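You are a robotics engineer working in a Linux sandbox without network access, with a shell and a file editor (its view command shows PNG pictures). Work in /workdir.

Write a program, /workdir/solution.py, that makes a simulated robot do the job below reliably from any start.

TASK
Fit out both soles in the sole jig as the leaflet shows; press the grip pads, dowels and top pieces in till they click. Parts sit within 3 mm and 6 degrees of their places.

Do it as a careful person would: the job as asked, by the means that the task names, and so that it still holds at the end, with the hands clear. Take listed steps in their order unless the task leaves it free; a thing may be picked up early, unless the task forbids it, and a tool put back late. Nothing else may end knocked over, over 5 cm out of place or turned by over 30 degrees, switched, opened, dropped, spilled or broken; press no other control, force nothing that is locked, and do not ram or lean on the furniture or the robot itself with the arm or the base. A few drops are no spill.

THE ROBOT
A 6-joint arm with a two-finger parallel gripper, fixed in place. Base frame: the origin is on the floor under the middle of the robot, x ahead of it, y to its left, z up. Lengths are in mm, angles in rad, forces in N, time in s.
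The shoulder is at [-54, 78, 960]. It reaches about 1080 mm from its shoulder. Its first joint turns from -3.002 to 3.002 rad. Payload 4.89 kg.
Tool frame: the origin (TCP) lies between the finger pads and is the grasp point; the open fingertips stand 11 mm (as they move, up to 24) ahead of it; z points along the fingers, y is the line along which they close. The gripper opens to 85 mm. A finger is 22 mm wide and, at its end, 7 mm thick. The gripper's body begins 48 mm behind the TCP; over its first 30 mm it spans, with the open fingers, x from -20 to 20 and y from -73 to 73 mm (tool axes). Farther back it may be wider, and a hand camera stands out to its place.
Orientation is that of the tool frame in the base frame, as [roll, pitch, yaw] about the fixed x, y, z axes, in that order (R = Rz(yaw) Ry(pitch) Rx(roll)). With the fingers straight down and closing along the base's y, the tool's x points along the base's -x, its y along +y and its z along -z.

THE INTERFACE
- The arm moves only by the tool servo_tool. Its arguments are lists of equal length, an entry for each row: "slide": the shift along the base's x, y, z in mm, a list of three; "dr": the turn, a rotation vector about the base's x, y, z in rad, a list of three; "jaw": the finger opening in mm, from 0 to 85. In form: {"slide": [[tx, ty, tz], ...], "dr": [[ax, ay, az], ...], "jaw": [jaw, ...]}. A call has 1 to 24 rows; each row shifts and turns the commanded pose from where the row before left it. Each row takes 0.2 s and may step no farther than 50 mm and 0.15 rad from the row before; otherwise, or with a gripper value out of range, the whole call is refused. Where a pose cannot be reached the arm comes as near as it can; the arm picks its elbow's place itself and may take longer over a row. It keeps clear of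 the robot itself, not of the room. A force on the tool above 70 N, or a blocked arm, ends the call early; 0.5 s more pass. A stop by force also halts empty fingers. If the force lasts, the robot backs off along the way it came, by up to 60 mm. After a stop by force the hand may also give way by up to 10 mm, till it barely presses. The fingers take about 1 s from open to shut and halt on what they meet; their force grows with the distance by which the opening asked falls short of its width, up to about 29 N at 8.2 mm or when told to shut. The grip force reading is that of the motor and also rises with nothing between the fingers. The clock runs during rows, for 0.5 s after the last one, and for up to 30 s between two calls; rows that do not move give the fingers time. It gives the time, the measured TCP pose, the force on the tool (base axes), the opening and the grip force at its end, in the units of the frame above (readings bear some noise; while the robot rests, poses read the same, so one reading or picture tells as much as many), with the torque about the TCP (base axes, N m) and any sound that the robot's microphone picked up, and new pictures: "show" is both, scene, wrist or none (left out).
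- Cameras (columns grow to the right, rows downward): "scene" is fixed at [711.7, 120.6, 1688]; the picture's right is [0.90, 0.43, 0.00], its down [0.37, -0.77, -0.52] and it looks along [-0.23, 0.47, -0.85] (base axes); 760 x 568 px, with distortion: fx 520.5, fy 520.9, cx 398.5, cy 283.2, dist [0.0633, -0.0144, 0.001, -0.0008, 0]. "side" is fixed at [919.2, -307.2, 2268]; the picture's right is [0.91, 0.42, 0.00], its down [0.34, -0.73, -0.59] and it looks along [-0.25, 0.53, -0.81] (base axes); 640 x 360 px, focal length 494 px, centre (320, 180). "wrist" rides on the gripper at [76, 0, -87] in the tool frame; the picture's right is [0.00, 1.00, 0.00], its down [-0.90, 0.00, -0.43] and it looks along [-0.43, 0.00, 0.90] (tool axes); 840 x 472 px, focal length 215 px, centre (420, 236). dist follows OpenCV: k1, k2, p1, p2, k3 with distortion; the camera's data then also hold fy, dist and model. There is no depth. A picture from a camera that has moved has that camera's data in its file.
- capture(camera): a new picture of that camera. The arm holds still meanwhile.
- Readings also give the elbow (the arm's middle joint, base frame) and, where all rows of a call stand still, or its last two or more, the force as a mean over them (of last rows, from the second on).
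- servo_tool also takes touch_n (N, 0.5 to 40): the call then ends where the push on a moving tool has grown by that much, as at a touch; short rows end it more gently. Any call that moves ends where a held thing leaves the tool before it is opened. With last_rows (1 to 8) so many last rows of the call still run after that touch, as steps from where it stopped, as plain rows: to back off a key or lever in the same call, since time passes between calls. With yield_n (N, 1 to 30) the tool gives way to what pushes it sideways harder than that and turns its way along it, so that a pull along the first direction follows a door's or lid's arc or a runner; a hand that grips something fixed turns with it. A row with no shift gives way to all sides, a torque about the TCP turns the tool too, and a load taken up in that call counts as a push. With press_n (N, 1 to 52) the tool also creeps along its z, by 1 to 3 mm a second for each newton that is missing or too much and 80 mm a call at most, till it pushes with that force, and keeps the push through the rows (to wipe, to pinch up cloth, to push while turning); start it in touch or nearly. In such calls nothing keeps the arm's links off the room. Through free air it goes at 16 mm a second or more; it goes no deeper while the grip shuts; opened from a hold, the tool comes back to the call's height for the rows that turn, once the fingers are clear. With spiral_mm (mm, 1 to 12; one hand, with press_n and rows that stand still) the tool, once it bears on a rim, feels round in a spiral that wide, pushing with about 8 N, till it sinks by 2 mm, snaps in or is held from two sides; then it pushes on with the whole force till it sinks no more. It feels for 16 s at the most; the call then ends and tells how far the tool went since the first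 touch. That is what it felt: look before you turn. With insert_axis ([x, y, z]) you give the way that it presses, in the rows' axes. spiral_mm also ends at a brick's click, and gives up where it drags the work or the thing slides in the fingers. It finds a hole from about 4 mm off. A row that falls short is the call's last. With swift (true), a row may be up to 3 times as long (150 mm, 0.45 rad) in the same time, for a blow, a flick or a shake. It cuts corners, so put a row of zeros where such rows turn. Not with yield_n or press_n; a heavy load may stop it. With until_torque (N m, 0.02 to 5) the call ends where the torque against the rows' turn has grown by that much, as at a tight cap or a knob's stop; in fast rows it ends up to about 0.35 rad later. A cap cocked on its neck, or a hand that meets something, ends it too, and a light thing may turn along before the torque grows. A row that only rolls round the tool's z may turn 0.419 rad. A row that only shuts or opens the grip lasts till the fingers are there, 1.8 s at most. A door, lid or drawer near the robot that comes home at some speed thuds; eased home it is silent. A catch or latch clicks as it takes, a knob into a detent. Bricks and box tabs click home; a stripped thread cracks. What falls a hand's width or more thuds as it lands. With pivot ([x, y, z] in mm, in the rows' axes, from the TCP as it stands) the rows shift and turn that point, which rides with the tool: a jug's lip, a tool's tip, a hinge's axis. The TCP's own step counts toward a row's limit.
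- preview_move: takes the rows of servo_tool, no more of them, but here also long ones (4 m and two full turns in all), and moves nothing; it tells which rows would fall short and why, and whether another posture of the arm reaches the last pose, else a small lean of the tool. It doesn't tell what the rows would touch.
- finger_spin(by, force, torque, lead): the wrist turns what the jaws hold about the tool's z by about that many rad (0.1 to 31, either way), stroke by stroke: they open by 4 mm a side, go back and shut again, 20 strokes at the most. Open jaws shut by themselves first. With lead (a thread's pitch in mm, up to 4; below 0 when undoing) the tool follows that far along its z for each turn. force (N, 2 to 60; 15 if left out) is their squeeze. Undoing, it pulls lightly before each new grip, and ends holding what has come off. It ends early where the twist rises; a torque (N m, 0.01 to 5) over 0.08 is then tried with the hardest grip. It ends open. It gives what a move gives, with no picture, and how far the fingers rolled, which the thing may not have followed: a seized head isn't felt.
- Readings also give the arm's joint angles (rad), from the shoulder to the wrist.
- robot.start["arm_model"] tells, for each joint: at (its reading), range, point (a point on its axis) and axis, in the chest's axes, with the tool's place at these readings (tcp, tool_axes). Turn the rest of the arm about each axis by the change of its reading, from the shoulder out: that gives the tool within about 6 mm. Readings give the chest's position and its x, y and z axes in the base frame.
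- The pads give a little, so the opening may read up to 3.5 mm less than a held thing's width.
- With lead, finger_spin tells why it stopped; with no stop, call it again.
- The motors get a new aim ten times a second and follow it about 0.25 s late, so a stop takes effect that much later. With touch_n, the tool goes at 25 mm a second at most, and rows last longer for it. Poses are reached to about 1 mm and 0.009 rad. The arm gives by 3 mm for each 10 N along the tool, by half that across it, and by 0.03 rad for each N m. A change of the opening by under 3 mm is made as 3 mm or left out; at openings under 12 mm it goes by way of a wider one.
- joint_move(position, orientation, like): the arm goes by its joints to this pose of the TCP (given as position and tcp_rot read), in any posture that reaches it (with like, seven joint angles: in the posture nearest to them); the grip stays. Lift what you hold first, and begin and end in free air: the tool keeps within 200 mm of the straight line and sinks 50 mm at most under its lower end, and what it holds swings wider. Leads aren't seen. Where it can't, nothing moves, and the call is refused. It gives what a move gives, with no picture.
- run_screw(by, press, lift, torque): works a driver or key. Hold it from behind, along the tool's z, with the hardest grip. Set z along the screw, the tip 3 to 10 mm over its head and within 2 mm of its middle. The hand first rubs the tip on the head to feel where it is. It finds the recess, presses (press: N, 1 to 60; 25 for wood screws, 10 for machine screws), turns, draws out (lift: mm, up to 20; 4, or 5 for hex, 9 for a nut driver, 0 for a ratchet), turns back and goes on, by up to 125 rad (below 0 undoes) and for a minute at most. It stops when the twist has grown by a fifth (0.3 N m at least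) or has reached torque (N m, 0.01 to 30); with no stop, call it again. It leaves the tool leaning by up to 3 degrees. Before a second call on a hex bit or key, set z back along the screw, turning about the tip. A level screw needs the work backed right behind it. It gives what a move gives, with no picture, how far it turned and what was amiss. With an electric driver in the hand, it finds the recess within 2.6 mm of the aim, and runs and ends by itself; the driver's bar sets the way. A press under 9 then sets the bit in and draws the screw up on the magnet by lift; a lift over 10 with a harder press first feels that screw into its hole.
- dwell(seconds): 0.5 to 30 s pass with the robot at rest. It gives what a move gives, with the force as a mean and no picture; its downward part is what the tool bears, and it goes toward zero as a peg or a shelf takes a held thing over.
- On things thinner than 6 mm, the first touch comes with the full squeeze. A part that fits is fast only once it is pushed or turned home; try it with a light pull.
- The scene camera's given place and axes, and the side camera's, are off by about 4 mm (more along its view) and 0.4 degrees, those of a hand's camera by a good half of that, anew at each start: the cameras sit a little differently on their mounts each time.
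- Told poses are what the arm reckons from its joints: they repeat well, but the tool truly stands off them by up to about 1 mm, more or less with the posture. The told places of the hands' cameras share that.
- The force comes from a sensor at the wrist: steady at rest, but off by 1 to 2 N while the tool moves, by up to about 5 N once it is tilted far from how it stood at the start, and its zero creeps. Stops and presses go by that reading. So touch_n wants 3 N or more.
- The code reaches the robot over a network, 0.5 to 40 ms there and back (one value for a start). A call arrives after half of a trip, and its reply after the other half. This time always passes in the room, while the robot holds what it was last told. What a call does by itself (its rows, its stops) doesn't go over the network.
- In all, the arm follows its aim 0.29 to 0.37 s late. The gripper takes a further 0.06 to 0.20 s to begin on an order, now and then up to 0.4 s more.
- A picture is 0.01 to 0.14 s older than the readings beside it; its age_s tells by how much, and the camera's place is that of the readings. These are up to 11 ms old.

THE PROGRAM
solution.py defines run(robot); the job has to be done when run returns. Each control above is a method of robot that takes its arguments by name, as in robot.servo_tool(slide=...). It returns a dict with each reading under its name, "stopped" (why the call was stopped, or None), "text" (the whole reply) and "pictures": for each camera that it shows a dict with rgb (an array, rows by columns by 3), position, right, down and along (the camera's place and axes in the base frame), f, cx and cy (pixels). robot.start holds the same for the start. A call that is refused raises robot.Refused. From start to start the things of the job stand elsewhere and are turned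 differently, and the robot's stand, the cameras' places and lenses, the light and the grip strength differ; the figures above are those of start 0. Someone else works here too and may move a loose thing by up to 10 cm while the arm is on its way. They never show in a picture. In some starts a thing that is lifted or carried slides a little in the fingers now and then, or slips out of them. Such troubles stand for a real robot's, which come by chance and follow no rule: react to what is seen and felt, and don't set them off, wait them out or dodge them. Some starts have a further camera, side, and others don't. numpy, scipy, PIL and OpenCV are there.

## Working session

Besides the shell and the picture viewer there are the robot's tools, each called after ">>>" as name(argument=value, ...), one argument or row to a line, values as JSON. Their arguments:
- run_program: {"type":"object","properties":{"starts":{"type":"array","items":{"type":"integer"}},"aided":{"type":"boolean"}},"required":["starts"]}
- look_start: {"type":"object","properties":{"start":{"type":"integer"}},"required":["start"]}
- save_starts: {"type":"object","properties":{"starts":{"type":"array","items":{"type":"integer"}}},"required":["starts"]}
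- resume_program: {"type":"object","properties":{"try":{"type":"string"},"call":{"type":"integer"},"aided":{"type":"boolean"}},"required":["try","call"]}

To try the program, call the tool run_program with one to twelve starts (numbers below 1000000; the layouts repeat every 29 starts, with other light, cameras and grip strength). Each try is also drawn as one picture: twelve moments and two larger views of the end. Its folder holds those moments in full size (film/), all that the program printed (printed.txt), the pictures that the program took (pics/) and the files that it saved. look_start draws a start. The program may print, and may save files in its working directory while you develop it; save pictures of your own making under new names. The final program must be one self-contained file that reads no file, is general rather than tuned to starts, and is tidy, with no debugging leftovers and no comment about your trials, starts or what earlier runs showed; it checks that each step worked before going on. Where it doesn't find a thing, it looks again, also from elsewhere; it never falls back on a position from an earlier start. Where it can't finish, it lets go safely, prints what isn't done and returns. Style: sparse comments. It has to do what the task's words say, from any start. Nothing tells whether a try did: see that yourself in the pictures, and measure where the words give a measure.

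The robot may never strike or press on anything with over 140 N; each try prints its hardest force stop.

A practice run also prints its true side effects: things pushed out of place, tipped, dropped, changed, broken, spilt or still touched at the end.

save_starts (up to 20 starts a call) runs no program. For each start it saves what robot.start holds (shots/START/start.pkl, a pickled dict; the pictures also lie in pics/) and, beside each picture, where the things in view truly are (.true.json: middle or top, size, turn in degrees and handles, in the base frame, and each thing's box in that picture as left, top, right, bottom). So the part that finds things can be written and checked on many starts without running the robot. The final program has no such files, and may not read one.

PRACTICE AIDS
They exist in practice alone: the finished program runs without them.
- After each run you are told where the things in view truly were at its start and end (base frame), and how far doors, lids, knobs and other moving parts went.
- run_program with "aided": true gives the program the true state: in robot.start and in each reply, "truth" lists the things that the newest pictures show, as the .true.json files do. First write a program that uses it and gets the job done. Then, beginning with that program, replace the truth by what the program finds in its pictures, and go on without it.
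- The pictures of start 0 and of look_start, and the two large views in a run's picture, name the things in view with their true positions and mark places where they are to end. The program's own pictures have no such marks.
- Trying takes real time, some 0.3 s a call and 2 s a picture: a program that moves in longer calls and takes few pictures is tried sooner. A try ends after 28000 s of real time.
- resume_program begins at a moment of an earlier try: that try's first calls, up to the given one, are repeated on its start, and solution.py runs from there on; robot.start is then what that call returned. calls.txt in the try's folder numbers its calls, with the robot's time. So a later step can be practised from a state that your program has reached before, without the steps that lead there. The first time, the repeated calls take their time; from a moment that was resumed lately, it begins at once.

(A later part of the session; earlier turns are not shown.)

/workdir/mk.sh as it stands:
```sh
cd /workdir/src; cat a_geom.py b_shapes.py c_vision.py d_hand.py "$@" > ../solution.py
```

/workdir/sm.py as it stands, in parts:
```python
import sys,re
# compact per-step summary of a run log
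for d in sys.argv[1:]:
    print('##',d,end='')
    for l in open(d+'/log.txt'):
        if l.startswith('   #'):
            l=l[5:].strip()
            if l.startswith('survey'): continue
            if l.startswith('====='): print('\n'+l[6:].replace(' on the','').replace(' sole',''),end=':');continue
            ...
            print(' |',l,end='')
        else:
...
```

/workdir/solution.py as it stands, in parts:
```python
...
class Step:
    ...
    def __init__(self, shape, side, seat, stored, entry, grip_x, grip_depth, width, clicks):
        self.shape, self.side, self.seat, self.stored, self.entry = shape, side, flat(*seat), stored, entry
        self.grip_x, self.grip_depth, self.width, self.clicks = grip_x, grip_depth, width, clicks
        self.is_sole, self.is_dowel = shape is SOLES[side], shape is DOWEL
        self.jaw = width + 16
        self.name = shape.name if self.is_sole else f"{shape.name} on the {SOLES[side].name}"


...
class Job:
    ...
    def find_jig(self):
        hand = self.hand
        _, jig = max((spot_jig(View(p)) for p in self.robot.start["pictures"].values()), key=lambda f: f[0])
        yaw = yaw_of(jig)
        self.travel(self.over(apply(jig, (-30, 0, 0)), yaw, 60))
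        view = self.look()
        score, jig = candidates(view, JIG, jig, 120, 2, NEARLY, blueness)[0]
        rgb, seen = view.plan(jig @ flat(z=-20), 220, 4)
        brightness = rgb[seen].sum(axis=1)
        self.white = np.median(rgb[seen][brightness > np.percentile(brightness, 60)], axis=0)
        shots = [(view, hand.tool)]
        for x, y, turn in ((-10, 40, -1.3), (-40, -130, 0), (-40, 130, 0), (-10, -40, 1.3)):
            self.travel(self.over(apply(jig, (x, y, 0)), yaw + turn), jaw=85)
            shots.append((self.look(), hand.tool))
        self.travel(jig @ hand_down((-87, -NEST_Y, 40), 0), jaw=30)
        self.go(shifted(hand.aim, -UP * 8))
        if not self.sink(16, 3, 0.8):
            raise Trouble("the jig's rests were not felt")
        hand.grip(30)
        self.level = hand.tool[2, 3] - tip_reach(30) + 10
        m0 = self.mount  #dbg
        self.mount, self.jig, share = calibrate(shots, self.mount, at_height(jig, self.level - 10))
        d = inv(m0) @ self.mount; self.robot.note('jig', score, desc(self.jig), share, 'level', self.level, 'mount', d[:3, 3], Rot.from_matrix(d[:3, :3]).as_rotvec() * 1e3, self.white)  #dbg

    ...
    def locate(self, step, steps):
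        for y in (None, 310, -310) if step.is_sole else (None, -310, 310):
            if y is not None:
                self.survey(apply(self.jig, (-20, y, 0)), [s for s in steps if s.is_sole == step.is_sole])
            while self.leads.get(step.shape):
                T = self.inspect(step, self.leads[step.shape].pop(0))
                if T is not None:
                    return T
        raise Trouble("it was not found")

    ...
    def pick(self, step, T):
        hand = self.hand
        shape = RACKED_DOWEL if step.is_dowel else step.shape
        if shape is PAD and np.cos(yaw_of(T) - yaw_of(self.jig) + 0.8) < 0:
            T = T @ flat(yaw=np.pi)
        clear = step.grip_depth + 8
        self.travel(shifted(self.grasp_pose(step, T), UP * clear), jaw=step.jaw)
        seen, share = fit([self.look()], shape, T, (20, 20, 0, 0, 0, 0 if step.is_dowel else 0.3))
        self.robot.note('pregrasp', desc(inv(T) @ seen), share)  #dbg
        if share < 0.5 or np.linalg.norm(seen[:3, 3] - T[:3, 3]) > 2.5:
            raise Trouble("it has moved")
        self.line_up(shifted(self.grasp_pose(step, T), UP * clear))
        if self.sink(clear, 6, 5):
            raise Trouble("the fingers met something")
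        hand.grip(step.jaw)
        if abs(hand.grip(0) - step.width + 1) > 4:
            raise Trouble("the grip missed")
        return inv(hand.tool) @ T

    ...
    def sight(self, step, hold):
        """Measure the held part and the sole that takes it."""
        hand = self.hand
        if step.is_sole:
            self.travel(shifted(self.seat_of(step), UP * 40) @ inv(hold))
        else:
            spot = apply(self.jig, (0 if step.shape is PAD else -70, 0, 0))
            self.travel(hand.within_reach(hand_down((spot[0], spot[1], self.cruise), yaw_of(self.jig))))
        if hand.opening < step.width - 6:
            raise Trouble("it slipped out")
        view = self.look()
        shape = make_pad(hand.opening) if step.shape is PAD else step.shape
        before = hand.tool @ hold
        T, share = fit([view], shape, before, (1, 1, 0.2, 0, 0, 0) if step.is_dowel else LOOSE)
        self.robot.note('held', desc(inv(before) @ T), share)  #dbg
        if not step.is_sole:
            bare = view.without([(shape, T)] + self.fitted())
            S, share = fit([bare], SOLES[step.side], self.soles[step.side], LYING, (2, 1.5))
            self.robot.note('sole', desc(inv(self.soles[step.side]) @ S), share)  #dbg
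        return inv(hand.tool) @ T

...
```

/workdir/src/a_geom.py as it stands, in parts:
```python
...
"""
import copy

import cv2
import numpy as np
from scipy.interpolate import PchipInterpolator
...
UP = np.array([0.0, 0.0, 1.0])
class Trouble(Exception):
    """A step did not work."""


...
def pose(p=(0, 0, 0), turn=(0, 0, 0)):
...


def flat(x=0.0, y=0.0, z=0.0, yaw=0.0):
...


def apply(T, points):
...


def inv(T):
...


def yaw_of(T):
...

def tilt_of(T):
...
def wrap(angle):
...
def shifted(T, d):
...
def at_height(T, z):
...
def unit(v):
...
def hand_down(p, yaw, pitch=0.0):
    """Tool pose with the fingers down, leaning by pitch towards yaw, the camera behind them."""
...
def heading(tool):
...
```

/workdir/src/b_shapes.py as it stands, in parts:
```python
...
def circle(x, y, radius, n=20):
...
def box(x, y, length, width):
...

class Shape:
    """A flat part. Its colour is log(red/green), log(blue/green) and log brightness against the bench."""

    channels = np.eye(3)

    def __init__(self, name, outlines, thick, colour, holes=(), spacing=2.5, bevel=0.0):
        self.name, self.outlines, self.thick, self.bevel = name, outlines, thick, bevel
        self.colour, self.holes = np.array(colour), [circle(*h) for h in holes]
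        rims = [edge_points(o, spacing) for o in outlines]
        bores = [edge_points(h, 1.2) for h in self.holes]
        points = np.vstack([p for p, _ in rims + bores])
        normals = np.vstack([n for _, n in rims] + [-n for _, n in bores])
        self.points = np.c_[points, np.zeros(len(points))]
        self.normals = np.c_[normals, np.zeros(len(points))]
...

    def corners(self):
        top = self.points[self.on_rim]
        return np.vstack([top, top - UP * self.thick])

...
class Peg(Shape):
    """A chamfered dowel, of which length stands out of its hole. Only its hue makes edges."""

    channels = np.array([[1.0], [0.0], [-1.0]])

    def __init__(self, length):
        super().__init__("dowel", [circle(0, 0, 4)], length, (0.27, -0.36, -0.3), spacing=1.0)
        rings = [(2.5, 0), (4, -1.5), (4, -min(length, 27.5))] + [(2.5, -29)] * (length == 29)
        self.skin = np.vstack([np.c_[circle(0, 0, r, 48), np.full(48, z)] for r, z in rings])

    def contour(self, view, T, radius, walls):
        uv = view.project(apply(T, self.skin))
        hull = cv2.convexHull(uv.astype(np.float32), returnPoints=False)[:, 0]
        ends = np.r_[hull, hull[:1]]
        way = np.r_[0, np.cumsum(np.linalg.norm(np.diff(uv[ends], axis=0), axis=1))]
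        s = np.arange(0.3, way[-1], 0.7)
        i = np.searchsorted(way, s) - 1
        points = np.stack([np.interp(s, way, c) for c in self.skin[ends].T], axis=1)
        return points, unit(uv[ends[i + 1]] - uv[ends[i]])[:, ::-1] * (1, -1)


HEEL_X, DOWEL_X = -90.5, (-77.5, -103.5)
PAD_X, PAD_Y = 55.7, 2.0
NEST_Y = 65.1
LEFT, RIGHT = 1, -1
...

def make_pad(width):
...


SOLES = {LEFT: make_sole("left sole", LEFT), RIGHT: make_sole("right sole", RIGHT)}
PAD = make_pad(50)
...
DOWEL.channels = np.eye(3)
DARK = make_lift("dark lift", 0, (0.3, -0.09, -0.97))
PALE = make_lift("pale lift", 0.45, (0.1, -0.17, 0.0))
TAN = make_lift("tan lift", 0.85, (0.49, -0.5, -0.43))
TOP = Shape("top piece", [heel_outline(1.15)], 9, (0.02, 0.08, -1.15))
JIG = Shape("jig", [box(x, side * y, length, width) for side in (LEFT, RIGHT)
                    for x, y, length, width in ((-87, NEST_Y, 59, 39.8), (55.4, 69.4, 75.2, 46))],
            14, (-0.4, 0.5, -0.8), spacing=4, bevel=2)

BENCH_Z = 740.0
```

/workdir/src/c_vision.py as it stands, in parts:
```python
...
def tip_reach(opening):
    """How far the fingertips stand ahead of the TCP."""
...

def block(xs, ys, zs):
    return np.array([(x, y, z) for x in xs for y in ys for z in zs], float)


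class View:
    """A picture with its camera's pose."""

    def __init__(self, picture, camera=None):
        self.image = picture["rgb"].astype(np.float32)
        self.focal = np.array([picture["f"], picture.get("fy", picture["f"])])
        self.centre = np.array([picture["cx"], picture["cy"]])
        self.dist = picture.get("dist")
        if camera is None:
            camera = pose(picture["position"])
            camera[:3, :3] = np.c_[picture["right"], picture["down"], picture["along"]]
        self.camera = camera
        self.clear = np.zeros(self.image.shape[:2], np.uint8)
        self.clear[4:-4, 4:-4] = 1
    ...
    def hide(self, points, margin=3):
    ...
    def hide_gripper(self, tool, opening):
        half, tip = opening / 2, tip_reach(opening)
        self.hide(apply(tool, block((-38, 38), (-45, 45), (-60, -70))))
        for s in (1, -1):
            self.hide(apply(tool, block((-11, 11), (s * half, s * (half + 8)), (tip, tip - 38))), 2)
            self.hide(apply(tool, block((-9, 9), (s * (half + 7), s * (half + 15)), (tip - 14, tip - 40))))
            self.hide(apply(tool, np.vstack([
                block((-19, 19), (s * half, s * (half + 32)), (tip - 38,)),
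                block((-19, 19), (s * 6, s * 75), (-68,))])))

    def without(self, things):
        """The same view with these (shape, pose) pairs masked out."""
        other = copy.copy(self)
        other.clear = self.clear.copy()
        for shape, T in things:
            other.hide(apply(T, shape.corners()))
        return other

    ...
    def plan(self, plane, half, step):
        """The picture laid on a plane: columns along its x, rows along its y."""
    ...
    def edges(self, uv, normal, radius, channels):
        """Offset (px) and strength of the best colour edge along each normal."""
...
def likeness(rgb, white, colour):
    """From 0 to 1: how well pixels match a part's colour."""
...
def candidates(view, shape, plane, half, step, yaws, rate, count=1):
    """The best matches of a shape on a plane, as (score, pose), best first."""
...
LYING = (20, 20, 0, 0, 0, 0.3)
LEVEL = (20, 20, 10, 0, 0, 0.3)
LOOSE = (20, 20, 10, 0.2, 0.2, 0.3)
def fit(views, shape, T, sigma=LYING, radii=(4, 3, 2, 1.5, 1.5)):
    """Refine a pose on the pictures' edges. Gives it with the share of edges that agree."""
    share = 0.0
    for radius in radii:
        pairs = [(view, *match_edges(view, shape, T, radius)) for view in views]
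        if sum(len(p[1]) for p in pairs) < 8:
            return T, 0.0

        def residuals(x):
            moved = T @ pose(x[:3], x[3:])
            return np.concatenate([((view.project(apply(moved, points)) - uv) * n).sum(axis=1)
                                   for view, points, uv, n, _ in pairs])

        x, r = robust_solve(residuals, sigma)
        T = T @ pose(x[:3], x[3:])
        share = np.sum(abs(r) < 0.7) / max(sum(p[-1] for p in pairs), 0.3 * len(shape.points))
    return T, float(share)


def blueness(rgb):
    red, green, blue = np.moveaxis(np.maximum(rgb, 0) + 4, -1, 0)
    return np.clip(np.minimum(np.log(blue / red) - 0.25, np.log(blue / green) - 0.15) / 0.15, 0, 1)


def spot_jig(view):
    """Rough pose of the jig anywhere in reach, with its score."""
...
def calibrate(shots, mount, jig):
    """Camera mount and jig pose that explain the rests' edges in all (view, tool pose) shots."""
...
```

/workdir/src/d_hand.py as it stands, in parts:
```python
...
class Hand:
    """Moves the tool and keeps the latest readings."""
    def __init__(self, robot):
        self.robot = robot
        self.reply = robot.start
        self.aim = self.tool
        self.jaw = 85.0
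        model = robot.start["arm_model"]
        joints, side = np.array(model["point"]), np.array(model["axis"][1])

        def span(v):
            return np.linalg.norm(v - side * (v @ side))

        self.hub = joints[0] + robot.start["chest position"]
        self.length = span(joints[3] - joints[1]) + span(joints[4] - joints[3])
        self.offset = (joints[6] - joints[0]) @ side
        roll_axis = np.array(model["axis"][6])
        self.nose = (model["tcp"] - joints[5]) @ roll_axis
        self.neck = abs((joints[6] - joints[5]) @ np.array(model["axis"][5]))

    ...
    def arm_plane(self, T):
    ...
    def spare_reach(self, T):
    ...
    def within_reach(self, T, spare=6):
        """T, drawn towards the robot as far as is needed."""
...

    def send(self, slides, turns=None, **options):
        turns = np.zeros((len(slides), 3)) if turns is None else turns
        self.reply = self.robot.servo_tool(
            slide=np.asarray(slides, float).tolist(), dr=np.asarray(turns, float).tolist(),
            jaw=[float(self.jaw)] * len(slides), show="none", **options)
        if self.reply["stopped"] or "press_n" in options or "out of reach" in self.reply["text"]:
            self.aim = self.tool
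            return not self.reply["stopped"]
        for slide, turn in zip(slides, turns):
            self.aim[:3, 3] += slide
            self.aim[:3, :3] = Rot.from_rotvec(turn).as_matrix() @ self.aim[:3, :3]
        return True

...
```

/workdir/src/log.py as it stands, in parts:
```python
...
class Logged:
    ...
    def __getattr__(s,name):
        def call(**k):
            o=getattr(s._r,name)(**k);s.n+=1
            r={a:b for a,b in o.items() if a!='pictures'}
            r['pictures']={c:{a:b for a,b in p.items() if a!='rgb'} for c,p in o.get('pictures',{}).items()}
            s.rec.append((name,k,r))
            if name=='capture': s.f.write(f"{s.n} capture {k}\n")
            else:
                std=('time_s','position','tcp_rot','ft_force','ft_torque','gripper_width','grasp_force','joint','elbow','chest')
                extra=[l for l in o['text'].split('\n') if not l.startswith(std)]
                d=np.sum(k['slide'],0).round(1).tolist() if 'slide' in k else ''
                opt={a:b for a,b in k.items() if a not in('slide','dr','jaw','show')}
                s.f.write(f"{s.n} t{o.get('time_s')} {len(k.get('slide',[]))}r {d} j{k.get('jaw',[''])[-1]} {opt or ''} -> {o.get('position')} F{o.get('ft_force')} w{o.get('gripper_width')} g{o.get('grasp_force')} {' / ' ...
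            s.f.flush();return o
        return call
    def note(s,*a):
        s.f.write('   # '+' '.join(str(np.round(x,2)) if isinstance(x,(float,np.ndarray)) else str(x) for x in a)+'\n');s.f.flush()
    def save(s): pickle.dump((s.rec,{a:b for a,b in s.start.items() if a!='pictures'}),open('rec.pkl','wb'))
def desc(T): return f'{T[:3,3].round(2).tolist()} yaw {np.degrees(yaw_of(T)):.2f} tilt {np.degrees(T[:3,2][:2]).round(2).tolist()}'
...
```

View /workdir/v/a.png

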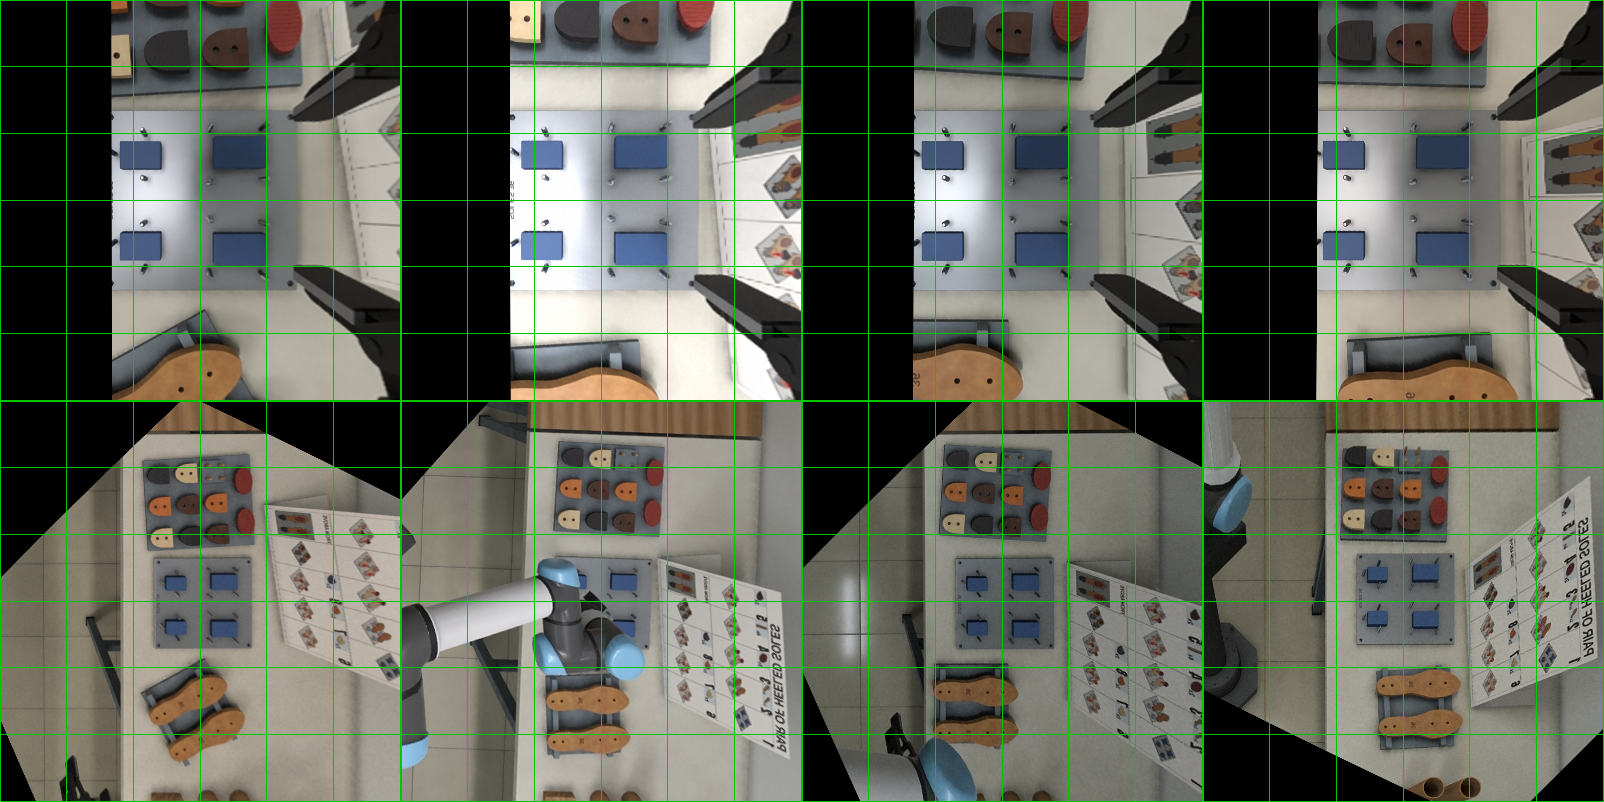

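```bash
cd /workdir; python3 - <<'E'
p='src/b_shapes.py';s=open(p).read()
s=s.replace('''    def corners(self):''','''    def squeezed(self, axis, width):
        """The shape as it is when rubber is pinched to this width along its x (0) or y (1)."""
        scale = np.ones(2)
        scale[axis] = min(1.0, width / np.ptp(self.outlines[0][:, axis]))
        return Shape(self.name, [self.outlines[0] * scale], self.thick, self.colour, bevel=self.bevel)

    def corners(self):''')
s=s.replace('''    channels = np.eye(3)

''','''    channels = RGB

''')
s=s.replace('''class Shape:''','''RGB, HUE = np.eye(3), np.array([[1.0], [0.0], [-1.0]])


class Shape:''')
s=s.replace(''' Only its hue makes edges."""

    channels = np.array([[1.0], [0.0], [-1.0]])

    def __init__(self, length):
''','''"""

    def __init__(self, length, channels):
''')
s=s.replace('''        rings = [''','''        self.channels = channels
        rings = [''')
s=s.replace('''def make_pad(width):
    return Shape("grip pad", [circle(0, 0, 1, 64) * (40, width / 2)], 6, (0.76, -0.05, -0.85), bevel=0.7)


''','')
s=s.replace("PAD = make_pad(50)",'PAD = Shape("grip pad", [circle(0, 0, 1, 64) * (40, 25)], 6, (0.76, -0.05, -0.85), bevel=0.7)')
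s=s.replace("DOWEL, RACKED_DOWEL, SET_DOWEL = Peg(29), Peg(21), Peg(22)\nDOWEL.channels = np.eye(3)",
 '''DOWEL, RACKED_DOWEL, HELD_DOWEL = Peg(29, HUE), Peg(21, HUE), Peg(29, RGB)
LYING_DOWEL = Shape("dowel", [box(0, 0, 29, 8)], 8, DOWEL.colour)
END_OF_LYING = pose((14.5, 0, -4), (0, np.pi / 2, 0))''')
s=s.replace("\nBENCH_Z = 740.0\n",'''NEST_PINS = [(-128, 0), (-82, 33.3), (-82, -33.3), (13, 39.5), (13, -39.5), (90, 41.5), (90, -33)]
BENCH_Z = 740.0
''')
open(p,'w').write(s)

p='src/c_vision.py';s=open(p).read()
a=s.index('def block(');b=s.index('class View')
s=s[:a]+'''def block(xs, ys, zs):
    return np.array([(x, y, z) for x in xs for y in ys for z in zs], float)


def gripper_blocks(opening):
    """Corners of the gripper's convex pieces, in the tool frame."""
    half, tip = opening / 2, tip_reach(opening)
    blocks = [block((-38, 38), (-45, 45), (-60, -70))]
    for s in (1, -1):
        blocks += [block((-11, 11), (s * half, s * (half + 7.5)), (tip, tip - 38)),
                   block((-9, 9), (s * (half + 7), s * (half + 15)), (tip - 14, tip - 40)),
                   np.vstack([block((-19, 19), (s * half, s * (half + 32)), (tip - 38,)),
                              block((-19, 19), (s * 6, s * 75), (-68,))])]
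    return blocks


'''+s[b:]
a=s.index('        half, tip = opening / 2, tip_reach(opening)\n        self.hide');b=s.index('    def without')
s=s[:a]+'''        for corners in gripper_blocks(opening):
            self.hide(apply(tool, corners), 2)

'''+s[b:]
s=s.replace('''def blueness(rgb):''','''def triangulate(views, points):
    """Where the lines of sight from each view through its point meet."""
    rays = [unit(p - view.camera[:3, 3]) for view, p in zip(views, points)]
    across = [np.eye(3) - np.outer(ray, ray) for ray in rays]
    return np.linalg.solve(sum(across), sum(a @ p for a, p in zip(across, points)))


def blueness(rgb):''')
open(p,'w').write(s)

p='src/d_hand.py';s=open(p).read()
s=s.replace("        self.aim = self.tool\n        self.jaw = 85.0\n","        self.jaw = 85.0\n        self.clicks = 0\n")
a=s.index('    def send(')
s=s[:a]+'''    def wrist_turn(self, T):
        """The last joint's angle from the middle of its range."""
        return wrap(heading(T) - self.arm_plane(T)[1])

    def send(self, rows, **options):
        """Run rows of shift and turn. False if the robot stopped on the way."""
        for i in range(0, len(rows), 24):
            part = np.array(rows[i:i + 24])
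            self.reply = self.robot.servo_tool(slide=part[:, :3].tolist(), dr=part[:, 3:].tolist(),
                                               jaw=[float(self.jaw)] * len(part), show="none", **options)
            self.clicks += bool(re.search("heard:.*(snap|click)", self.reply["text"]))
            if self.reply["stopped"]:
                return False
        return True

    def rest(self, rows=2, **options):
        return self.send([np.zeros(6)] * rows, **options)

    def go(self, *goals, settle=1):
        """Move through the goals in straight lines."""
        rows, last = [], self.tool
        for goal in goals:
            slide = goal[:3, 3] - last[:3, 3]
            turn = Rot.from_matrix(goal[:3, :3] @ last[:3, :3].T).as_rotvec()
            n = int(max(np.linalg.norm(slide) / 45, np.linalg.norm(turn) / 0.14)) + 1
            rows += [np.r_[slide, turn] / n] * n
            last = goal
        if not self.send(rows + [np.zeros(6)] * settle):
            raise Trouble("a move was stopped")

    def travel(self, goal, height, settle=2):
        """Move to the goal by way of at least this height."""
        start = self.tool
        z = max(height, start[2, 3], goal[2, 3])
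        way = [at_height(start, z), at_height(goal, z)]
        a, b = self.wrist_turn(start), self.wrist_turn(goal)
        if abs(a - b) > 2.5:
            middle = hand_down((way[0][:3, 3] + way[1][:3, 3]) / 2 + UP * 20, heading(start) + (b - a) / 2)
            way.insert(1, middle)
        way = [self.within_reach(T, 2) for T in way]
        if start[2, 3] > z - 2:
            way.pop(0)
        if goal[2, 3] > z - 2:
            way.pop()
        self.go(*way, goal, settle=settle)

    def line_up(self, goal, point=(0, 0, 0)):
        """Take out what is left between a point of the tool and its place at the goal."""
        for _ in range(3):
            error = apply(goal, point) - apply(self.tool, point)
            if np.hypot(*error[:2]) < 0.55 and abs(error[2]) < 0.8:
                break
            self.send([np.r_[0.8 * error, 0, 0, 0], np.zeros(6)])

    def push(self, shift, force, step=1.5):
        """Shift the tool till it is pushed back with this force. True if it was."""
        n = int(np.linalg.norm(shift) / step) + 1
        return not self.send([np.r_[shift / n, 0, 0, 0]] * n, touch_n=force)

    def grip(self, jaw):
        self.jaw = min(jaw, 85.0)
        self.rest()
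        return self.opening


'''
open(p,'w').write(s)
p='src/a_geom.py';s=open(p).read()
s=s.replace("import copy\n","import copy\nimport itertools\nimport re\n")
open(p,'w').write(s)
E
cat > src/e_job.py <<'E'
# ---------------------------------------------------------------- the leaflet

class Step:
    """One part and its seat on a sole. Heights are of the part's top, over the top of a sole in the jig."""

    def __init__(self, shape, side, seat, stored, entry, depth, grips):
        self.shape, self.side, self.seat = shape, side, flat(*seat)
        self.stored, self.entry = stored, entry  # as laid out; when it first meets its seat
        self.depth, self.grips = depth, grips  # fingertips under its top; (x, turn, width) of its grips
        self.is_sole, self.is_dowel = shape is SOLES[side], shape is DOWEL
        self.is_rubber = shape in (PAD, TOP)
        self.clicks = self.is_rubber or self.is_dowel
        self.height = 12 if shape is PAD else shape.thick
        self.name = shape.name if self.is_sole else f"{shape.name} on the {SOLES[side].name}"


def leaflet():
    sides, across = (LEFT, RIGHT), np.pi / 2
    steps = [Step(SOLES[s], s, (0, 0, 0), 0, 8, 16, [(-30, 0, 54)]) for s in sides]
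    steps += [Step(PAD, s, (PAD_X, s * PAD_Y, 6), -6, 12, 5, [(0, 0, 50)]) for s in sides]
    steps += [Step(DOWEL, s, (x, 0, 22), 5, 29, 11, [(0, 0, 8), (0, across, 8)]) for s in sides for x in DOWEL_X]
    for layer, lift in enumerate((DARK, PALE, TAN), 1):
        steps += [Step(lift, s, (HEEL_X, 0, 6 * layer), -6, 28, 5, [(6, 0, 56), (0, across, 63)]) for s in sides]
    return steps + [Step(TOP, s, (HEEL_X, 0, 27), -3, 31, 7.3, [(4, 0, 54), (0, across, 62)]) for s in sides]


# ---------------------------------------------------------------- grasp planning

class Relief:
    """Height map of what is known to stand round a point."""

    HALF = 220

    def __init__(self, centre, floor, things):
        self.origin = centre[:2] - self.HALF
        self.map = np.full((2 * self.HALF, 2 * self.HALF), floor, np.float32)
        for outline, T in sorted(things, key=lambda thing: thing[1][2, 3]):
            polygon = outline @ T[:2, :2].T + T[:2, 3] - self.origin
            cv2.fillPoly(self.map, [np.round(polygon).astype(np.int32)], float(max(T[2, 3], floor)))
        self.map = cv2.dilate(self.map, np.ones((3, 3), np.uint8))

    def clearance(self, points):
        x, y = np.clip(np.round(points[:, :2] - self.origin).astype(int), 0, 2 * self.HALF - 1).T
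        return float((points[:, 2] - self.map[y, x]).min())


def gripper_points(*openings):
    """Points all over the gripper and its camera, in the tool frame."""
    blocks = [block((55, 97), (-45, 45), (-110, -70)), block((-42, 42), (-42, 42), (-70, -170))]
    for opening in openings:
        blocks += gripper_blocks(opening)
    points = []
    for corners in blocks:
        a, b = np.triu_indices(len(corners), 1)
        points += [corners[a] * t + corners[b] * (1 - t) for t in np.linspace(0, 1, 7)]
    return np.vstack(points)


# ---------------------------------------------------------------- the job

ALL_ROUND = np.radians(np.arange(0, 360, 10))
NEARLY = np.radians(np.arange(-10, 11, 2))
SLIDE = (20, 20, 0, 0, 0, 0)
LEANS = [np.zeros(3)] + [tilt * np.array([np.cos(a), np.sin(a), 0]) for tilt in (0.35, 0.7)
                         for a in np.radians(np.arange(0, 360, 45))]


class Job:
    def __init__(self, robot):
        self.robot, self.hand = robot, Hand(robot)
        self.mount = inv(self.hand.tool) @ View(robot.start["pictures"]["wrist"]).camera
        self.level = BENCH_Z + 32  # top of a sole in the jig
        self.jig = self.white = None
        self.todo, self.done = leaflet(), []
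        self.soles, self.leads, self.stands = {}, {}, []

    # ------------------------------------------------------------ looking

    @property
    def cruise(self):
        return self.level + 78

    def look(self):
        tool = self.hand.tool
        view = View(self.robot.capture(camera="wrist")["pictures"]["wrist"], tool @ self.mount)
        view.hide_gripper(tool, self.hand.opening)
        return view

    def look_down(self, point, rise=0.0, turn=0.0):
        """A picture with the camera straight above a point."""
        T = hand_down((0, 0, 0), yaw_of(self.jig) + turn)
        T = at_height(shifted(T, point - (T @ self.mount)[:3, 3]), self.cruise + rise)
        self.hand.travel(self.hand.within_reach(T), self.cruise)
        return self.look()

    def match(self, view, shape, plane, half, step, yaws, count=1):
        return candidates(view, shape, plane, half, step, yaws,
                          lambda rgb: likeness(rgb, self.white, shape.colour), count)

    def resolve(self, views, shape, planes, half, yaws, sigma=LOOSE):
        """The best pose of a flat part near one of these planes, and its share of agreeing edges."""
        best = (planes[0], 0.0)
        for plane in planes:
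            score, T = self.match(views[0], shape, plane, half, 1.5, yaws)[0]
            if score > 0.2:
                best = max(best, fit(views, shape, T, sigma, (6, 4, 3, 2, 1.5, 1.5)), key=lambda found: found[1])
            if best[1] > 0.93:
                break
        return best

    # ------------------------------------------------------------ the jig

    def find_jig(self):
        hand = self.hand
        pictures, home = self.robot.start["pictures"].values(), hand.tool
        for swing in (0.5, -0.5, 1.0, -1.0, None):
            score, self.jig = max((spot_jig(View(p)) for p in pictures), key=lambda found: found[0])
            if score > 0.3:
                view = self.look_down(apply(self.jig, (-30, 0, 0)), rise=60)
                score, self.jig = candidates(view, JIG, self.jig, 120, 2, np.r_[NEARLY, NEARLY + np.pi], blueness)[0]
                if score > 0.55:
                    return view
            if swing is not None:
                hand.travel(flat(yaw=swing) @ home, home[2, 3])
                pictures = [self.robot.capture(camera=c)["pictures"][c] for c in ("scene", "wrist")]
        raise Trouble("the jig was not found")

    def set_up(self):
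        """Find the jig, feel its height, and calibrate the hand camera on its rests."""
        hand = self.hand
        view = self.find_jig()
        rgb, seen = view.plan(self.jig @ flat(z=-20), 220, 4)
        brightness = rgb[seen].sum(axis=1)
        self.white = np.median(rgb[seen][brightness > np.percentile(brightness, 60)], axis=0)
        shots = [(view, hand.tool)]
        for x, y, turn in ((-10, 40, -1.3), (-40, -130, 0), (-40, 130, 0), (-10, -40, 1.3)):
            shots.append((self.look_down(apply(self.jig, (x, y, 0)), turn=turn), hand.tool))
        hand.jaw = 20
        hand.travel(self.jig @ hand_down((-87, -NEST_Y, 36), 0), self.cruise)
        if not hand.push(-UP * 22, 3, 0.95):
            raise Trouble("the jig's rests were not felt")
        hand.rest()
        rests = hand.tool[2, 3] - tip_reach(hand.opening)
        self.level = rests + 10
        m0 = self.mount  #dbg
        self.mount, self.jig, share = calibrate(shots, self.mount, at_height(self.jig, rests))
        d = inv(m0) @ self.mount; self.robot.note('jig', desc(self.jig), share, 'level', self.level, 'mount', d[:3, 3], Rot.from_matrix(d[:3, :3]).as_rotvec() * 1e3, self.white)  #dbg
        if share < 0.5:
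            raise Trouble("the jig could not be measured")

    def nest(self, side):
        return at_height(self.jig @ flat(0, side * NEST_Y), self.level)

    def seat(self, step):
        return (self.nest(step.side) if step.is_sole else self.soles[step.side]) @ step.seat

    def fitted(self, which=lambda step: True):
        return [(step.shape, self.seat(step)) for step in self.done if which(step)]

    def tallest(self):
        return self.level + max([5] + [step.seat[2, 3] for step in self.done])

    def obstacles(self, near):
        """Outlines with their poses: the jig, what is fitted, and the parts and stands on the board."""
        things = [(box(0, 0, 290, 270), at_height(self.jig, self.level - 25.5))]
        things += [(outline, self.jig) for outline in JIG.outlines]
        things += [(circle(x, side * y, 4), self.nest(side) @ flat(z=-2)) for side in SOLES for x, y in NEST_PINS]
        loose = [(shape, T) for shape, leads in self.leads.items() for T in leads if shape not in SOLES.values()]
        things += [(shape.outlines[0], T) for shape, T in self.fitted() + loose
                   if np.linalg.norm(T[:3, 3] - near) > 12 or T[2, 3] < near[2] - 5]
        return things + [(box(0, 0, 30, 30), T) for T in self.stands]

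    # ------------------------------------------------------------ finding a part

    def overview(self, spot):
        self.hand.jaw = 85
        return self.look_down(spot - 90 * self.jig[:3, 0], rise=110)

    def survey(self, spot, step):
        """Note where the parts lie that are laid out round a spot."""
        view = self.overview(spot).without(self.fitted())
        for other in {s.shape: s for s in self.todo if s.is_sole == step.is_sole}.values():
            plane = flat(spot[0], spot[1], self.level + other.stored)
            yaws, pitch, count = ([0], 1.0, 4) if other.is_dowel else (ALL_ROUND, 2.5, 2)
            found = self.match(view, other.shape, plane, 220, pitch, yaws, count)
            self.robot.note('survey', other.shape.name, [(round(s, 2), T[:2, 3].round().tolist()) for s, T in found])  #dbg
            self.leads[other.shape] = [T for score, T in found if score > 0.3]

    def inspect(self, step, lead):
        """The exact pose of a part that is laid out near the lead, or None."""
        for _ in range(3):
            self.hand.jaw = step.grips[0][2] + 16
            view = self.look_down(apply(lead, (-55 * step.is_sole, 0, 0))).without(self.fitted())
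            if step.is_dowel:
                score, T = self.match(view, DOWEL, lead, 15, 0.5, [0])[0]
                T, share = fit([view], RACKED_DOWEL, flat(*T[:3, 3], yaw_of(self.jig)), SLIDE)
            else:
                score, T = self.match(view, step.shape, lead, 20, 2, ALL_ROUND)[0]
                score, T = self.match(view, step.shape, T, 6, 1, NEARLY)[0]
                T, share = fit([view], step.shape, T)
            self.robot.note('inspect', step.shape.name, score, desc(T), share)  #dbg
            if score < 0.25 or share < 0.75 or (step.is_sole and fit([view], SOLES[-step.side], T)[1] > share):
                return None
            if np.linalg.norm(T[:2, 3] - lead[:2, 3]) < 25:
                return T
            lead = T

    def examine(self, step, spot):
        """The pose of a part that lies anyhow near a spot, from three pictures, or None."""
        shape = LYING_DOWEL if step.is_dowel else step.shape
        self.hand.jaw = 85
        back = 30 * step.is_sole
        views = [self.look_down(spot + self.jig[:3, :3] @ (x - back, y, 0), rise=15 + 2 * back)
                 for x, y in ((-10, 0), (-45, 45), (-45, -45))]
        views = [view.without(self.alike(step)) for view in views]
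        plane = flat(spot[0], spot[1], self.level - 10)
        found = [self.match(view, shape, plane, 30, 1.5, ALL_ROUND)[0] for view in views]
        centre = triangulate(views, [T[:3, 3] for _, T in found])
        centre[2] = np.clip(centre[2], self.level - 28, self.level + 35)
        views = [view.without(self.fitted(lambda s: self.seat(s)[2, 3] > centre[2] + 6)) for view in views]
        if step.is_dowel:
            lying = flat(*(centre + UP * 4), yaw_of(found[0][1])) @ END_OF_LYING
            guesses = [(DOWEL, lying), (DOWEL, flat(*(centre + UP * 14))), (RACKED_DOWEL, flat(*(centre + UP * 10)))]
            T, share = max((fit(views, peg, T, (20, 20, 20, 0.3, 0.3, 0), (6, 4, 3, 2, 1.5, 1.5))
                            for peg, T in guesses), key=lambda found: found[1])
        else:
            T, share = self.resolve(views, shape, [pose(centre, lean) for lean in LEANS], 15, ALL_ROUND)
        self.robot.note('examine', step.shape.name, [round(s, 2) for s, _ in found], centre, desc(T), share, 'in jig', (inv(self.jig) @ T)[:3, 3])  #dbg
        if share < 0.55 or (step.is_sole and fit(views, SOLES[-step.side], T, LOOSE)[1] > share):
            return None
        return T

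    def alike(self, step):
        """Fitted parts that could be taken for this one."""
        return self.fitted(lambda s: s.shape is step.shape or (s.is_sole and (step.is_sole or step.is_dowel)))

    def hunt(self, step, spot):
        """Look round a spot for a part that is not where it was laid out."""
        shape = LYING_DOWEL if step.is_dowel else step.shape
        view = self.overview(spot).without(self.alike(step))
        plane = flat(spot[0], spot[1], self.level - 14)
        found = self.match(view, shape, plane, 220, 1.5 if step.is_dowel else 2.5, ALL_ROUND, 6)
        self.robot.note('hunt', [(round(s, 2), (inv(self.jig) @ T)[:2, 3].round().tolist()) for s, T in found])  #dbg
        known = [T[:2, 3] for T in self.leads.get(step.shape, []) if not step.is_sole]
        places = [T[:3, 3] for score, T in found
                  if score > 0.22 and all(np.linalg.norm(T[:2, 3] - p) > 18 for p in known)]
        for place in places[:3]:
            T = self.examine(step, place)
            if T is not None:
                return T

    def locate(self, step, lost_at):
        """The part's pose, and whether it is still as it was laid out."""
        if lost_at is not None:
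            T = self.hunt(step, lost_at)
            if T is not None:
                return T, False
        side = 310 if step.is_sole else -310
        for spot in (None, (-20, side, 0), (70, side, 0), (-20, -side, 0)):
            if spot is not None:
                self.survey(apply(self.jig, spot), step)
            while self.leads.get(step.shape):
                T = self.inspect(step, self.leads[step.shape].pop(0))
                if T is not None:
                    return T, True
        for x, y in itertools.product((-60, 80), (side, 0, -side)):
            T = self.hunt(step, apply(self.jig, (x, y, 0)))
            if T is not None:
                return T, False
        raise GiveUp("it was not found")

    # ------------------------------------------------------------ picking

    def seat_for(self, step, hold):
        """The seat, turned to suit the hand where the part's symmetry leaves a choice."""
        seat = self.seat(step)
        tool = seat @ inv(hold)
        if step.is_dowel:
            leaning = tool[2, 2] > -0.9
            return seat @ flat(yaw=yaw_of(seat) - leaning * step.side * np.pi / 2 - heading(tool))
        if step.shape is PAD and np.cos(heading(tool) - yaw_of(seat)) < 0:
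            return seat @ flat(yaw=np.pi)
        return seat

    def grasps(self, step, T):
        """Every way to take the part: (cost, tool pose, width, depth, least depth, the part's pose)."""
        if step.is_dowel and abs(T[2, 2]) < 0.7:
            middle = T @ flat(z=-14.5)
            for end in (1, -1):
                x = end * T[:3, 2]
                y = unit(np.cross(UP, x))
                frame = middle.copy()
                frame[:3, :3] = np.c_[x, y, np.cross(x, y)]
                frame = frame @ flat(z=4)
                tool = frame @ hand_down((1, 0, 11 * np.sin(0.75) - 7.4), 0, -0.75) @ flat(z=-tip_reach(8))
                yield 0, tool, 8, 7.4, 5.5, frame @ END_OF_LYING
            return
        if step.is_dowel and T[2, 2] < 0:
            T = T @ pose((0, 0, -29), (np.pi, 0, 0))
        for (x, turn, width), flip, offset, pitch in itertools.product(
                step.grips, (0, np.pi), (0,) if step.is_dowel else (0, 7, -7, 14, -14),
                (0, 0.1, 0.2, 0.3, 0.4, 0.5, 0.6, -0.2, -0.4)):
            tip = (offset, 0, 11 * abs(np.sin(pitch)) - step.depth)
            tool = T @ flat(x, yaw=turn + flip) @ hand_down(tip, 0, pitch) @ flat(z=-tip_reach(width))
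            cost = abs(pitch) * (1 if step.is_sole else 4) + abs(offset) / 12 + turn / 2
            yield cost, tool, width, step.depth, 0.55 * step.depth, T

    def plan_grasp(self, step, T, failed):
        hand = self.hand
        floor = self.level - 32 if step.is_sole else apply(T, step.shape.corners())[:, 2].min()
        relief = Relief(T[:3, 3], floor, self.obstacles(T[:3, 3]))
        outlines, plans = {}, []
        for cost, tool, width, depth, least, part in self.grasps(step, T):
            at_seat = self.seat_for(step, inv(tool) @ part) @ inv(part) @ tool
            turns = [abs(hand.wrist_turn(t)) for t in (tool, at_seat)]
            if max(turns) > 2.85 or min(hand.spare_reach(shifted(t, UP * 35)) for t in (tool, at_seat)) < 3:
                continue
            cost += 0.1 * sum(turns) + 0.1 * np.sin(heading(tool) - yaw_of(self.jig)) + 2 * (1 + tool[2, 2])
            cost += 1.5 * sum(np.allclose(tool[:3, :3], t[:3, :3], atol=0.2) for t in failed)
            for margin, price in ((16, 0), (7, 0.4)):
                if (width, margin) not in outlines:
                    outlines[width, margin] = gripper_points(width, width + margin)
                rise = max(0.0, 0.6 - relief.clearance(apply(tool, outlines[width, margin])))
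                if depth - rise >= least:
                    plans.append((cost + price + 3 * rise / depth, shifted(tool, UP * rise), width, margin, part))
        if not plans:
            raise Trouble("there is no room for the fingers")
        self.robot.note('plan', *[(round(p[0], 2), desc(inv(p[4]) @ p[1]), p[2], p[3]) for p in [min(plans, key=lambda plan: plan[0])]]) if min(p[0] for p in plans) > .3 else 0  #dbg
        return min(plans, key=lambda plan: plan[0])[1:]

    def pick(self, step, T, laid_out, failed):
        """Take the part. Gives its pose in the tool frame."""
        hand = self.hand
        grasp, width, margin, T = self.plan_grasp(step, T, failed)
        tips = apply(grasp, (0, 0, tip_reach(width)))[2]
        way = grasp[:3, 2] * (max(self.tallest(), T[2, 3]) + 6 - tips) / -grasp[2, 2]
        hand.jaw = width + margin
        hand.travel(shifted(grasp, -way), self.cruise)
        if laid_out:
            seen, share = fit([self.look()], RACKED_DOWEL if step.is_dowel else step.shape, T,
                              SLIDE if step.is_dowel else LYING)
            self.robot.note('pregrasp', desc(inv(T) @ seen), share)  #dbg
            if share < 0.55 or np.linalg.norm(seen[:3, 3] - T[:3, 3]) > 2.5:
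                self.leads, self.stands = {}, []
                raise Trouble("it has been moved")
        failed.append(grasp)
        hand.line_up(shifted(grasp, -way))
        way = way + UP * (grasp[2, 3] - hand.tool[2, 3] - way[2])
        if hand.push(way, 5, 5) and hand.tool[2, 3] > grasp[2, 3] + 1.5:
            raise Trouble("the fingers met something")
        hand.rest(1)
        if not -5.5 * step.is_rubber - 2.5 < hand.grip(0) - width < 2.5:
            raise Trouble("the grip missed")
        if laid_out and not (step.is_sole or step.is_dowel):
            self.stands.append(at_height(T, self.level - 12))
        self.robot.note('hold', (inv(grasp) @ hand.tool)[:3, 3])  #dbg
        return inv(hand.tool) @ T

    # ------------------------------------------------------------ fitting

    def still_held(self, width):
        if abs(self.hand.opening - width) > 5.5:
            raise Trouble("it slipped out")

    def sight(self, step, hold):
        """Measure how the part sits in the fingers."""
        hand = self.hand
        view, expected = self.look(), hand.tool @ hold
        axis = int(abs(hold[1, 1]) > 0.7)
        shape = HELD_DOWEL if step.is_dowel else step.shape
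        if step.is_rubber:
            shape = shape.squeezed(axis, hand.opening)
        T, share = fit([view], shape, expected, SLIDE if step.is_dowel else LYING)
        self.robot.note('held', desc(inv(expected) @ T), share)  #dbg
        if step.is_dowel:
            if share < 0.6:
                T, share = fit([view], shape, expected, (20, 20, 3, 0, 0, 0), (12, 8, 4, 2, 1.5))
        else:
            leans = [expected @ pose(turn=np.eye(3)[axis] * a) for a in (0, 0.17, -0.17, 0.35, -0.35, 0.55, -0.55)]
            slid = fit([view], shape, T, LOOSE) if share > 0.8 else self.resolve([view], shape, leans, 20, NEARLY)
            self.robot.note('loose', desc(inv(expected) @ slid[0]), slid[1])  #dbg
            if slid[1] > share + 0.08:
                T, share = slid
        if share < 0.45:
            raise Trouble("it lies askew in the fingers")
        return inv(hand.tool) @ T

    def gap(self, step, hold):
        """How far the held part is above its seat."""
        self.robot.note('err', desc(inv(self.seat_for(step, hold)) @ self.hand.tool @ hold))  #dbg
        return (self.hand.tool @ hold)[2, 3] - self.seat(step)[2, 3]

    def insert(self, step, hold):
        """Carry the part to its seat and set it in."""
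        hand = self.hand
        width, clicks, rim = hand.opening, hand.clicks, step.entry - step.seat[2, 3]
        for trial in range(3):
            carry = max(self.tallest() + step.height, self.level + step.entry) + (25 if step.is_sole else 8)
            hover = at_height(self.seat_for(step, hold), carry) @ inv(hold)
            lowest = apply(hand.tool @ hold, step.shape.corners())[:, 2].min()
            swing = 25 * (hover[2, :3] @ hand.tool[2, :3] < 0.98)
            hand.travel(hover, max(hover[2, 3], hand.tool[2, 3] + self.tallest() + 8 - lowest) + swing)
            self.still_held(width)
            hold = self.sight(step, hold)
            start = shifted(self.seat_for(step, hold), UP * (rim + 3)) @ inv(hold)
            hand.go(start)
            hand.line_up(start, apply(hold, (0, 0, -step.height)))
            self.still_held(width)
            self.gap(step, hold)  #dbg
            hand.push(-UP * (rim + 6), 5)
            hand.rest(1)
            self.still_held(width)
            gap = self.gap(step, hold)
            if trial and gap > rim - 1:
                hand.rest(24, press_n=12, spiral_mm=5, insert_axis=[0, 0, -1])
                self.still_held(width)
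                gap = self.gap(step, hold)
            if gap < rim - (0.6 if step.is_dowel else 2.5) or step.shape is TOP or hand.clicks > clicks:
                break
            if step.is_dowel:
                sight_line = (hand.tool @ hold)[:3, 3] - (hand.tool @ self.mount)[:3, 3]
                hold = inv(hand.tool) @ shifted(hand.tool @ hold, sight_line * (rim - gap) / sight_line[2])
        if step.clicks and hand.clicks == clicks:
            hand.push(-UP * (13 if step.is_dowel else 18), 26)
            self.gap(step, hold)  #dbg
        self.let_go(width + 14)

    def let_go(self, jaw):
        hand = self.hand
        if hand.force[2] > 3:
            hand.send([np.r_[UP * hand.force[2] / 2.2, 0, 0, 0]])
        hand.grip(jaw)
        hand.go(shifted(hand.tool, -hand.tool[:3, 2] * 25), settle=0)

    def press(self, step, force):
        """Press on the part with the fingertips. Gives how far it then stands above its seat."""
        hand = self.hand
        hand.jaw = 0 if step.is_dowel else 20
        seat = self.seat(step) @ flat(-30 * step.is_sole)
        above = step.entry - step.seat[2, 3] + 5
        start = seat @ hand_down((0, 0, tip_reach(hand.jaw) + above), 0)
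        hand.travel(start, self.cruise)
        hand.line_up(start)
        hand.push(-UP * (above + 4), 4)
        hand.push(-UP * min(force / 1.6, 30), force)
        gap = hand.tool[2, 3] - tip_reach(hand.jaw) - seat[2, 3]
        self.robot.note('pressed', gap)  #dbg
        hand.send([np.r_[UP * 25, 0, 0, 0]])
        return gap

    def check(self, step):
        """How far the part stands above its seat; raises if it is not seen there."""
        seat = self.seat(step)
        view = self.look_down(apply(seat, (-55 * step.is_sole, 0, 0)))
        if step.clicks:
            bare = view.without([(step.shape, seat)] + self.fitted(lambda s: not s.is_sole))
            sole, share = fit([bare], SOLES[step.side], self.soles[step.side], LYING, (2, 1.5))
            self.robot.note('sole', desc(inv(self.soles[step.side]) @ sole), share)  #dbg
            if share > 0.7 and step.shape is not TOP:
                self.soles[step.side] = sole
        if step.is_dowel:
            return 0.0
        T, share = fit([view], step.shape, seat, LEVEL)
        off = inv(seat) @ T
        score = self.match(view, step.shape, T, 2, 1, [0])[0][0]
        self.robot.note('check', score, desc(off), share)  #dbg
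        if share < 0.55 or score < 0.3 or np.hypot(*off[:2, 3]) > 2.2 or abs(yaw_of(off)) > 0.08:
            raise Trouble("it is not on its seat")
        if step.is_sole:
            self.soles[step.side] = at_height(T, self.level)
        return off[2, 3]

    def finish(self, step, clicks):
        """Make sure that a part that has been let go on its seat is home."""
        hand = self.hand
        proud = self.check(step)
        if step.clicks:
            for force in (32, 40):
                if hand.clicks > clicks:
                    return
                proud = self.press(step, force)
            if hand.clicks == clicks and abs(proud) > 0.6:
                raise Trouble("it did not click")
        elif proud > 2:
            self.press(step, 10)
            if self.check(step) > 2:
                raise Trouble("it does not lie flat")

    def on_seat(self, step, T):
        off = inv(self.seat(step)) @ T
        turn = 0 if step.is_dowel else np.sin(yaw_of(off)) if step.shape is PAD else yaw_of(off)
        rim = step.entry - step.seat[2, 3]
        return np.hypot(*off[:2, 3]) < 1.5 and abs(turn) < 0.05 and tilt_of(off) < 0.12 and off[2, 3] < rim - 1.5

    def put_down(self):
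        """Lay whatever is in the fingers on the bench in front of the jig, and draw back."""
        hand = self.hand
        if hand.jaw == 0 and hand.opening > 2 and hand.reply["grasp_force"] > 10:
            spot = apply(self.jig, (-185, 0, 0))
            tool = hand.tool
            hand.travel(pose((spot[0], spot[1], self.cruise - 20)) @ pose(-tool[:3, 3]) @ tool, self.cruise + 20)
            hand.push(-UP * 80, 4, 3.4)
        self.let_go(hand.opening + 8 if hand.jaw == 0 else hand.jaw)

    def fit_part(self, step):
        hand = self.hand
        lost_at, failed, clicks = None, [], hand.clicks
        for _ in range(8):
            try:
                T, laid_out = self.locate(step, lost_at)
                if not laid_out:
                    lost_at = T[:3, 3]
                if laid_out or not self.on_seat(step, T) or len(failed) > 3:
                    self.insert(step, self.pick(step, T, laid_out, failed))
                self.finish(step, clicks)
                return
            except Trouble as trouble:
                print(f"{step.name}: {trouble}; trying again")
                self.robot.note('TROUBLE', str(trouble))  #dbg
                self.put_down()
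                if failed:
                    lost_at = apply(hand.tool, (0, 0, 45))
        raise GiveUp("it would not go in")

    def work(self):
        self.set_up()
        while self.todo:
            self.robot.note('=====', self.todo[0].name); self.robot.step(self)  #dbg
            self.fit_part(self.todo[0])
            self.done.append(self.todo.pop(0))

    def withdraw(self):
        hand = self.hand
        hand.jaw = 85
        hand.go(hand.within_reach(at_height(hand.tool, max(hand.tool[2, 3], self.cruise + 120))))


def run(robot):
    robot = Logged(robot)  #dbg
    job = Job(robot)
    try:
        job.work()
    except (GiveUp, Trouble, robot.Refused) as reason:
        print(f"Stopped: {reason}. Not done: {'; '.join(step.name for step in job.todo)}")
    finally:  #dbg
        robot.save()  #dbg
    job.withdraw()
E
python3 - <<'E'
p='/workdir/src/a_geom.py';s=open(p).read()
s=s.replace('''    """A step did not work."""
''','''    """A step did not work and may be tried again."""


class GiveUp(Exception):
    """The job cannot be finished."""
''')
open(p,'w').write(s)
p='/workdir/src/log.py';s=open(p).read()
s=s.replace("    def note(s,*a):","    def step(s,job): s.job=job\n    def note(s,*a):")
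open(p,'w').write(s)
E
sed -i "s/            if l.startswith('inspect'): .*/            if l.startswith('inspect'): l='ins '+re.search(r' (\\\\d\\\\.\\\\d+) \\\\[',l).group(1)+' '+l.split()[-1]/" sm.py
sh mk.sh log.py e_job.py; python3 -c "import solution"
```

```text
(no output)
```

>>> run_program(
  starts=[2],
)

```text
start 2: the program ran to its end; ended at 504 s after 371 calls; force stops 0; side effects: none; picture: runs/012_start2/film.png
truly, at the start (base frame, mm): left sole middle [214.0, 827.0, 767.0], turned 41.0 degrees; dark heel lift middle [660.0, 395.0, 763.0], turned 46.0 degrees; pale heel lift middle [537.0, 399.0, 763.0], turned 46.0 degrees; tan heel lift middle [717.0, 454.0, 763.0], turned 46.0 degrees; right sole middle [136.0, 916.0, 767.0], turned 41.0 degrees; dark heel lift middle [651.0, 518.0, 763.0], turned 46.0 degrees; pale heel lift middle [727.0, 331.0, 763.0], turned 46.0 degrees; tan heel lift middle [604.0, 335.0, 763.0], turned 46.0 degrees; heel dowel middle [757.0, 390.0, 763.0], turned -44.0 degrees; heel dowel middle [783.0, 417.0, 763.0], turned -44.0 degrees; rubber top piece middle [670.0, 272.0, 764.0], turned 46.0 degrees; grip pad middle [732.0, 556.0, 760.0], turned -44.0 degrees; heel dowel middle [784.0, 363.0, 763.0], turned -44.0 degrees; heel dowel middle [810.0, 391.0, 763.0], turned -44.0 degrees; rubber top piece middle [594.0, 458.0, 764.0], turned 46.0 degrees; grip pad middle [819.0, 473.0, 760.0], turned -44.0 degrees
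truly, at the end (base frame, mm): left sole middle [396.0, 709.0, 767.0], turned 45.0 degrees; dark heel lift middle [426.0, 552.0, 775.0], turned 45.0 degrees; pale heel lift middle [333.0, 644.0, 781.0], turned 45.0 degrees; tan heel lift middle [426.0, 552.0, 787.0], turned 45.0 degrees; right sole middle [490.0, 615.0, 767.0], turned 45.0 degrees; dark heel lift middle [334.0, 643.0, 775.0], turned 45.0 degrees; pale heel lift middle [426.0, 552.0, 781.0], turned 45.0 degrees; tan heel lift middle [333.0, 644.0, 787.0], turned 45.0 degrees; rubber top piece middle [425.0, 551.0, 795.0], turned 46.0 degrees; grip pad middle [435.0, 749.0, 772.0], turned -134.0 degrees; heel dowel middle [342.0, 653.0, 779.0], turned -44.0 degrees; heel dowel middle [417.0, 542.0, 779.0], turned -43.0 degrees; rubber top piece middle [333.0, 643.0, 795.0], turned 45.0 degrees; grip pad middle [529.0, 654.0, 772.0], turned 46.0 degrees; leaflet middle [596.0, 898.0, 873.0], turned -50.0 degrees; heel parts board middle [690.0, 426.0, 750.0], turned -44.0 degrees
grip pad on the left sole: a move was stopped; trying again
grip pad on the left sole: a move was stopped; trying again
tan lift on the right sole: a move was stopped; trying again
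```

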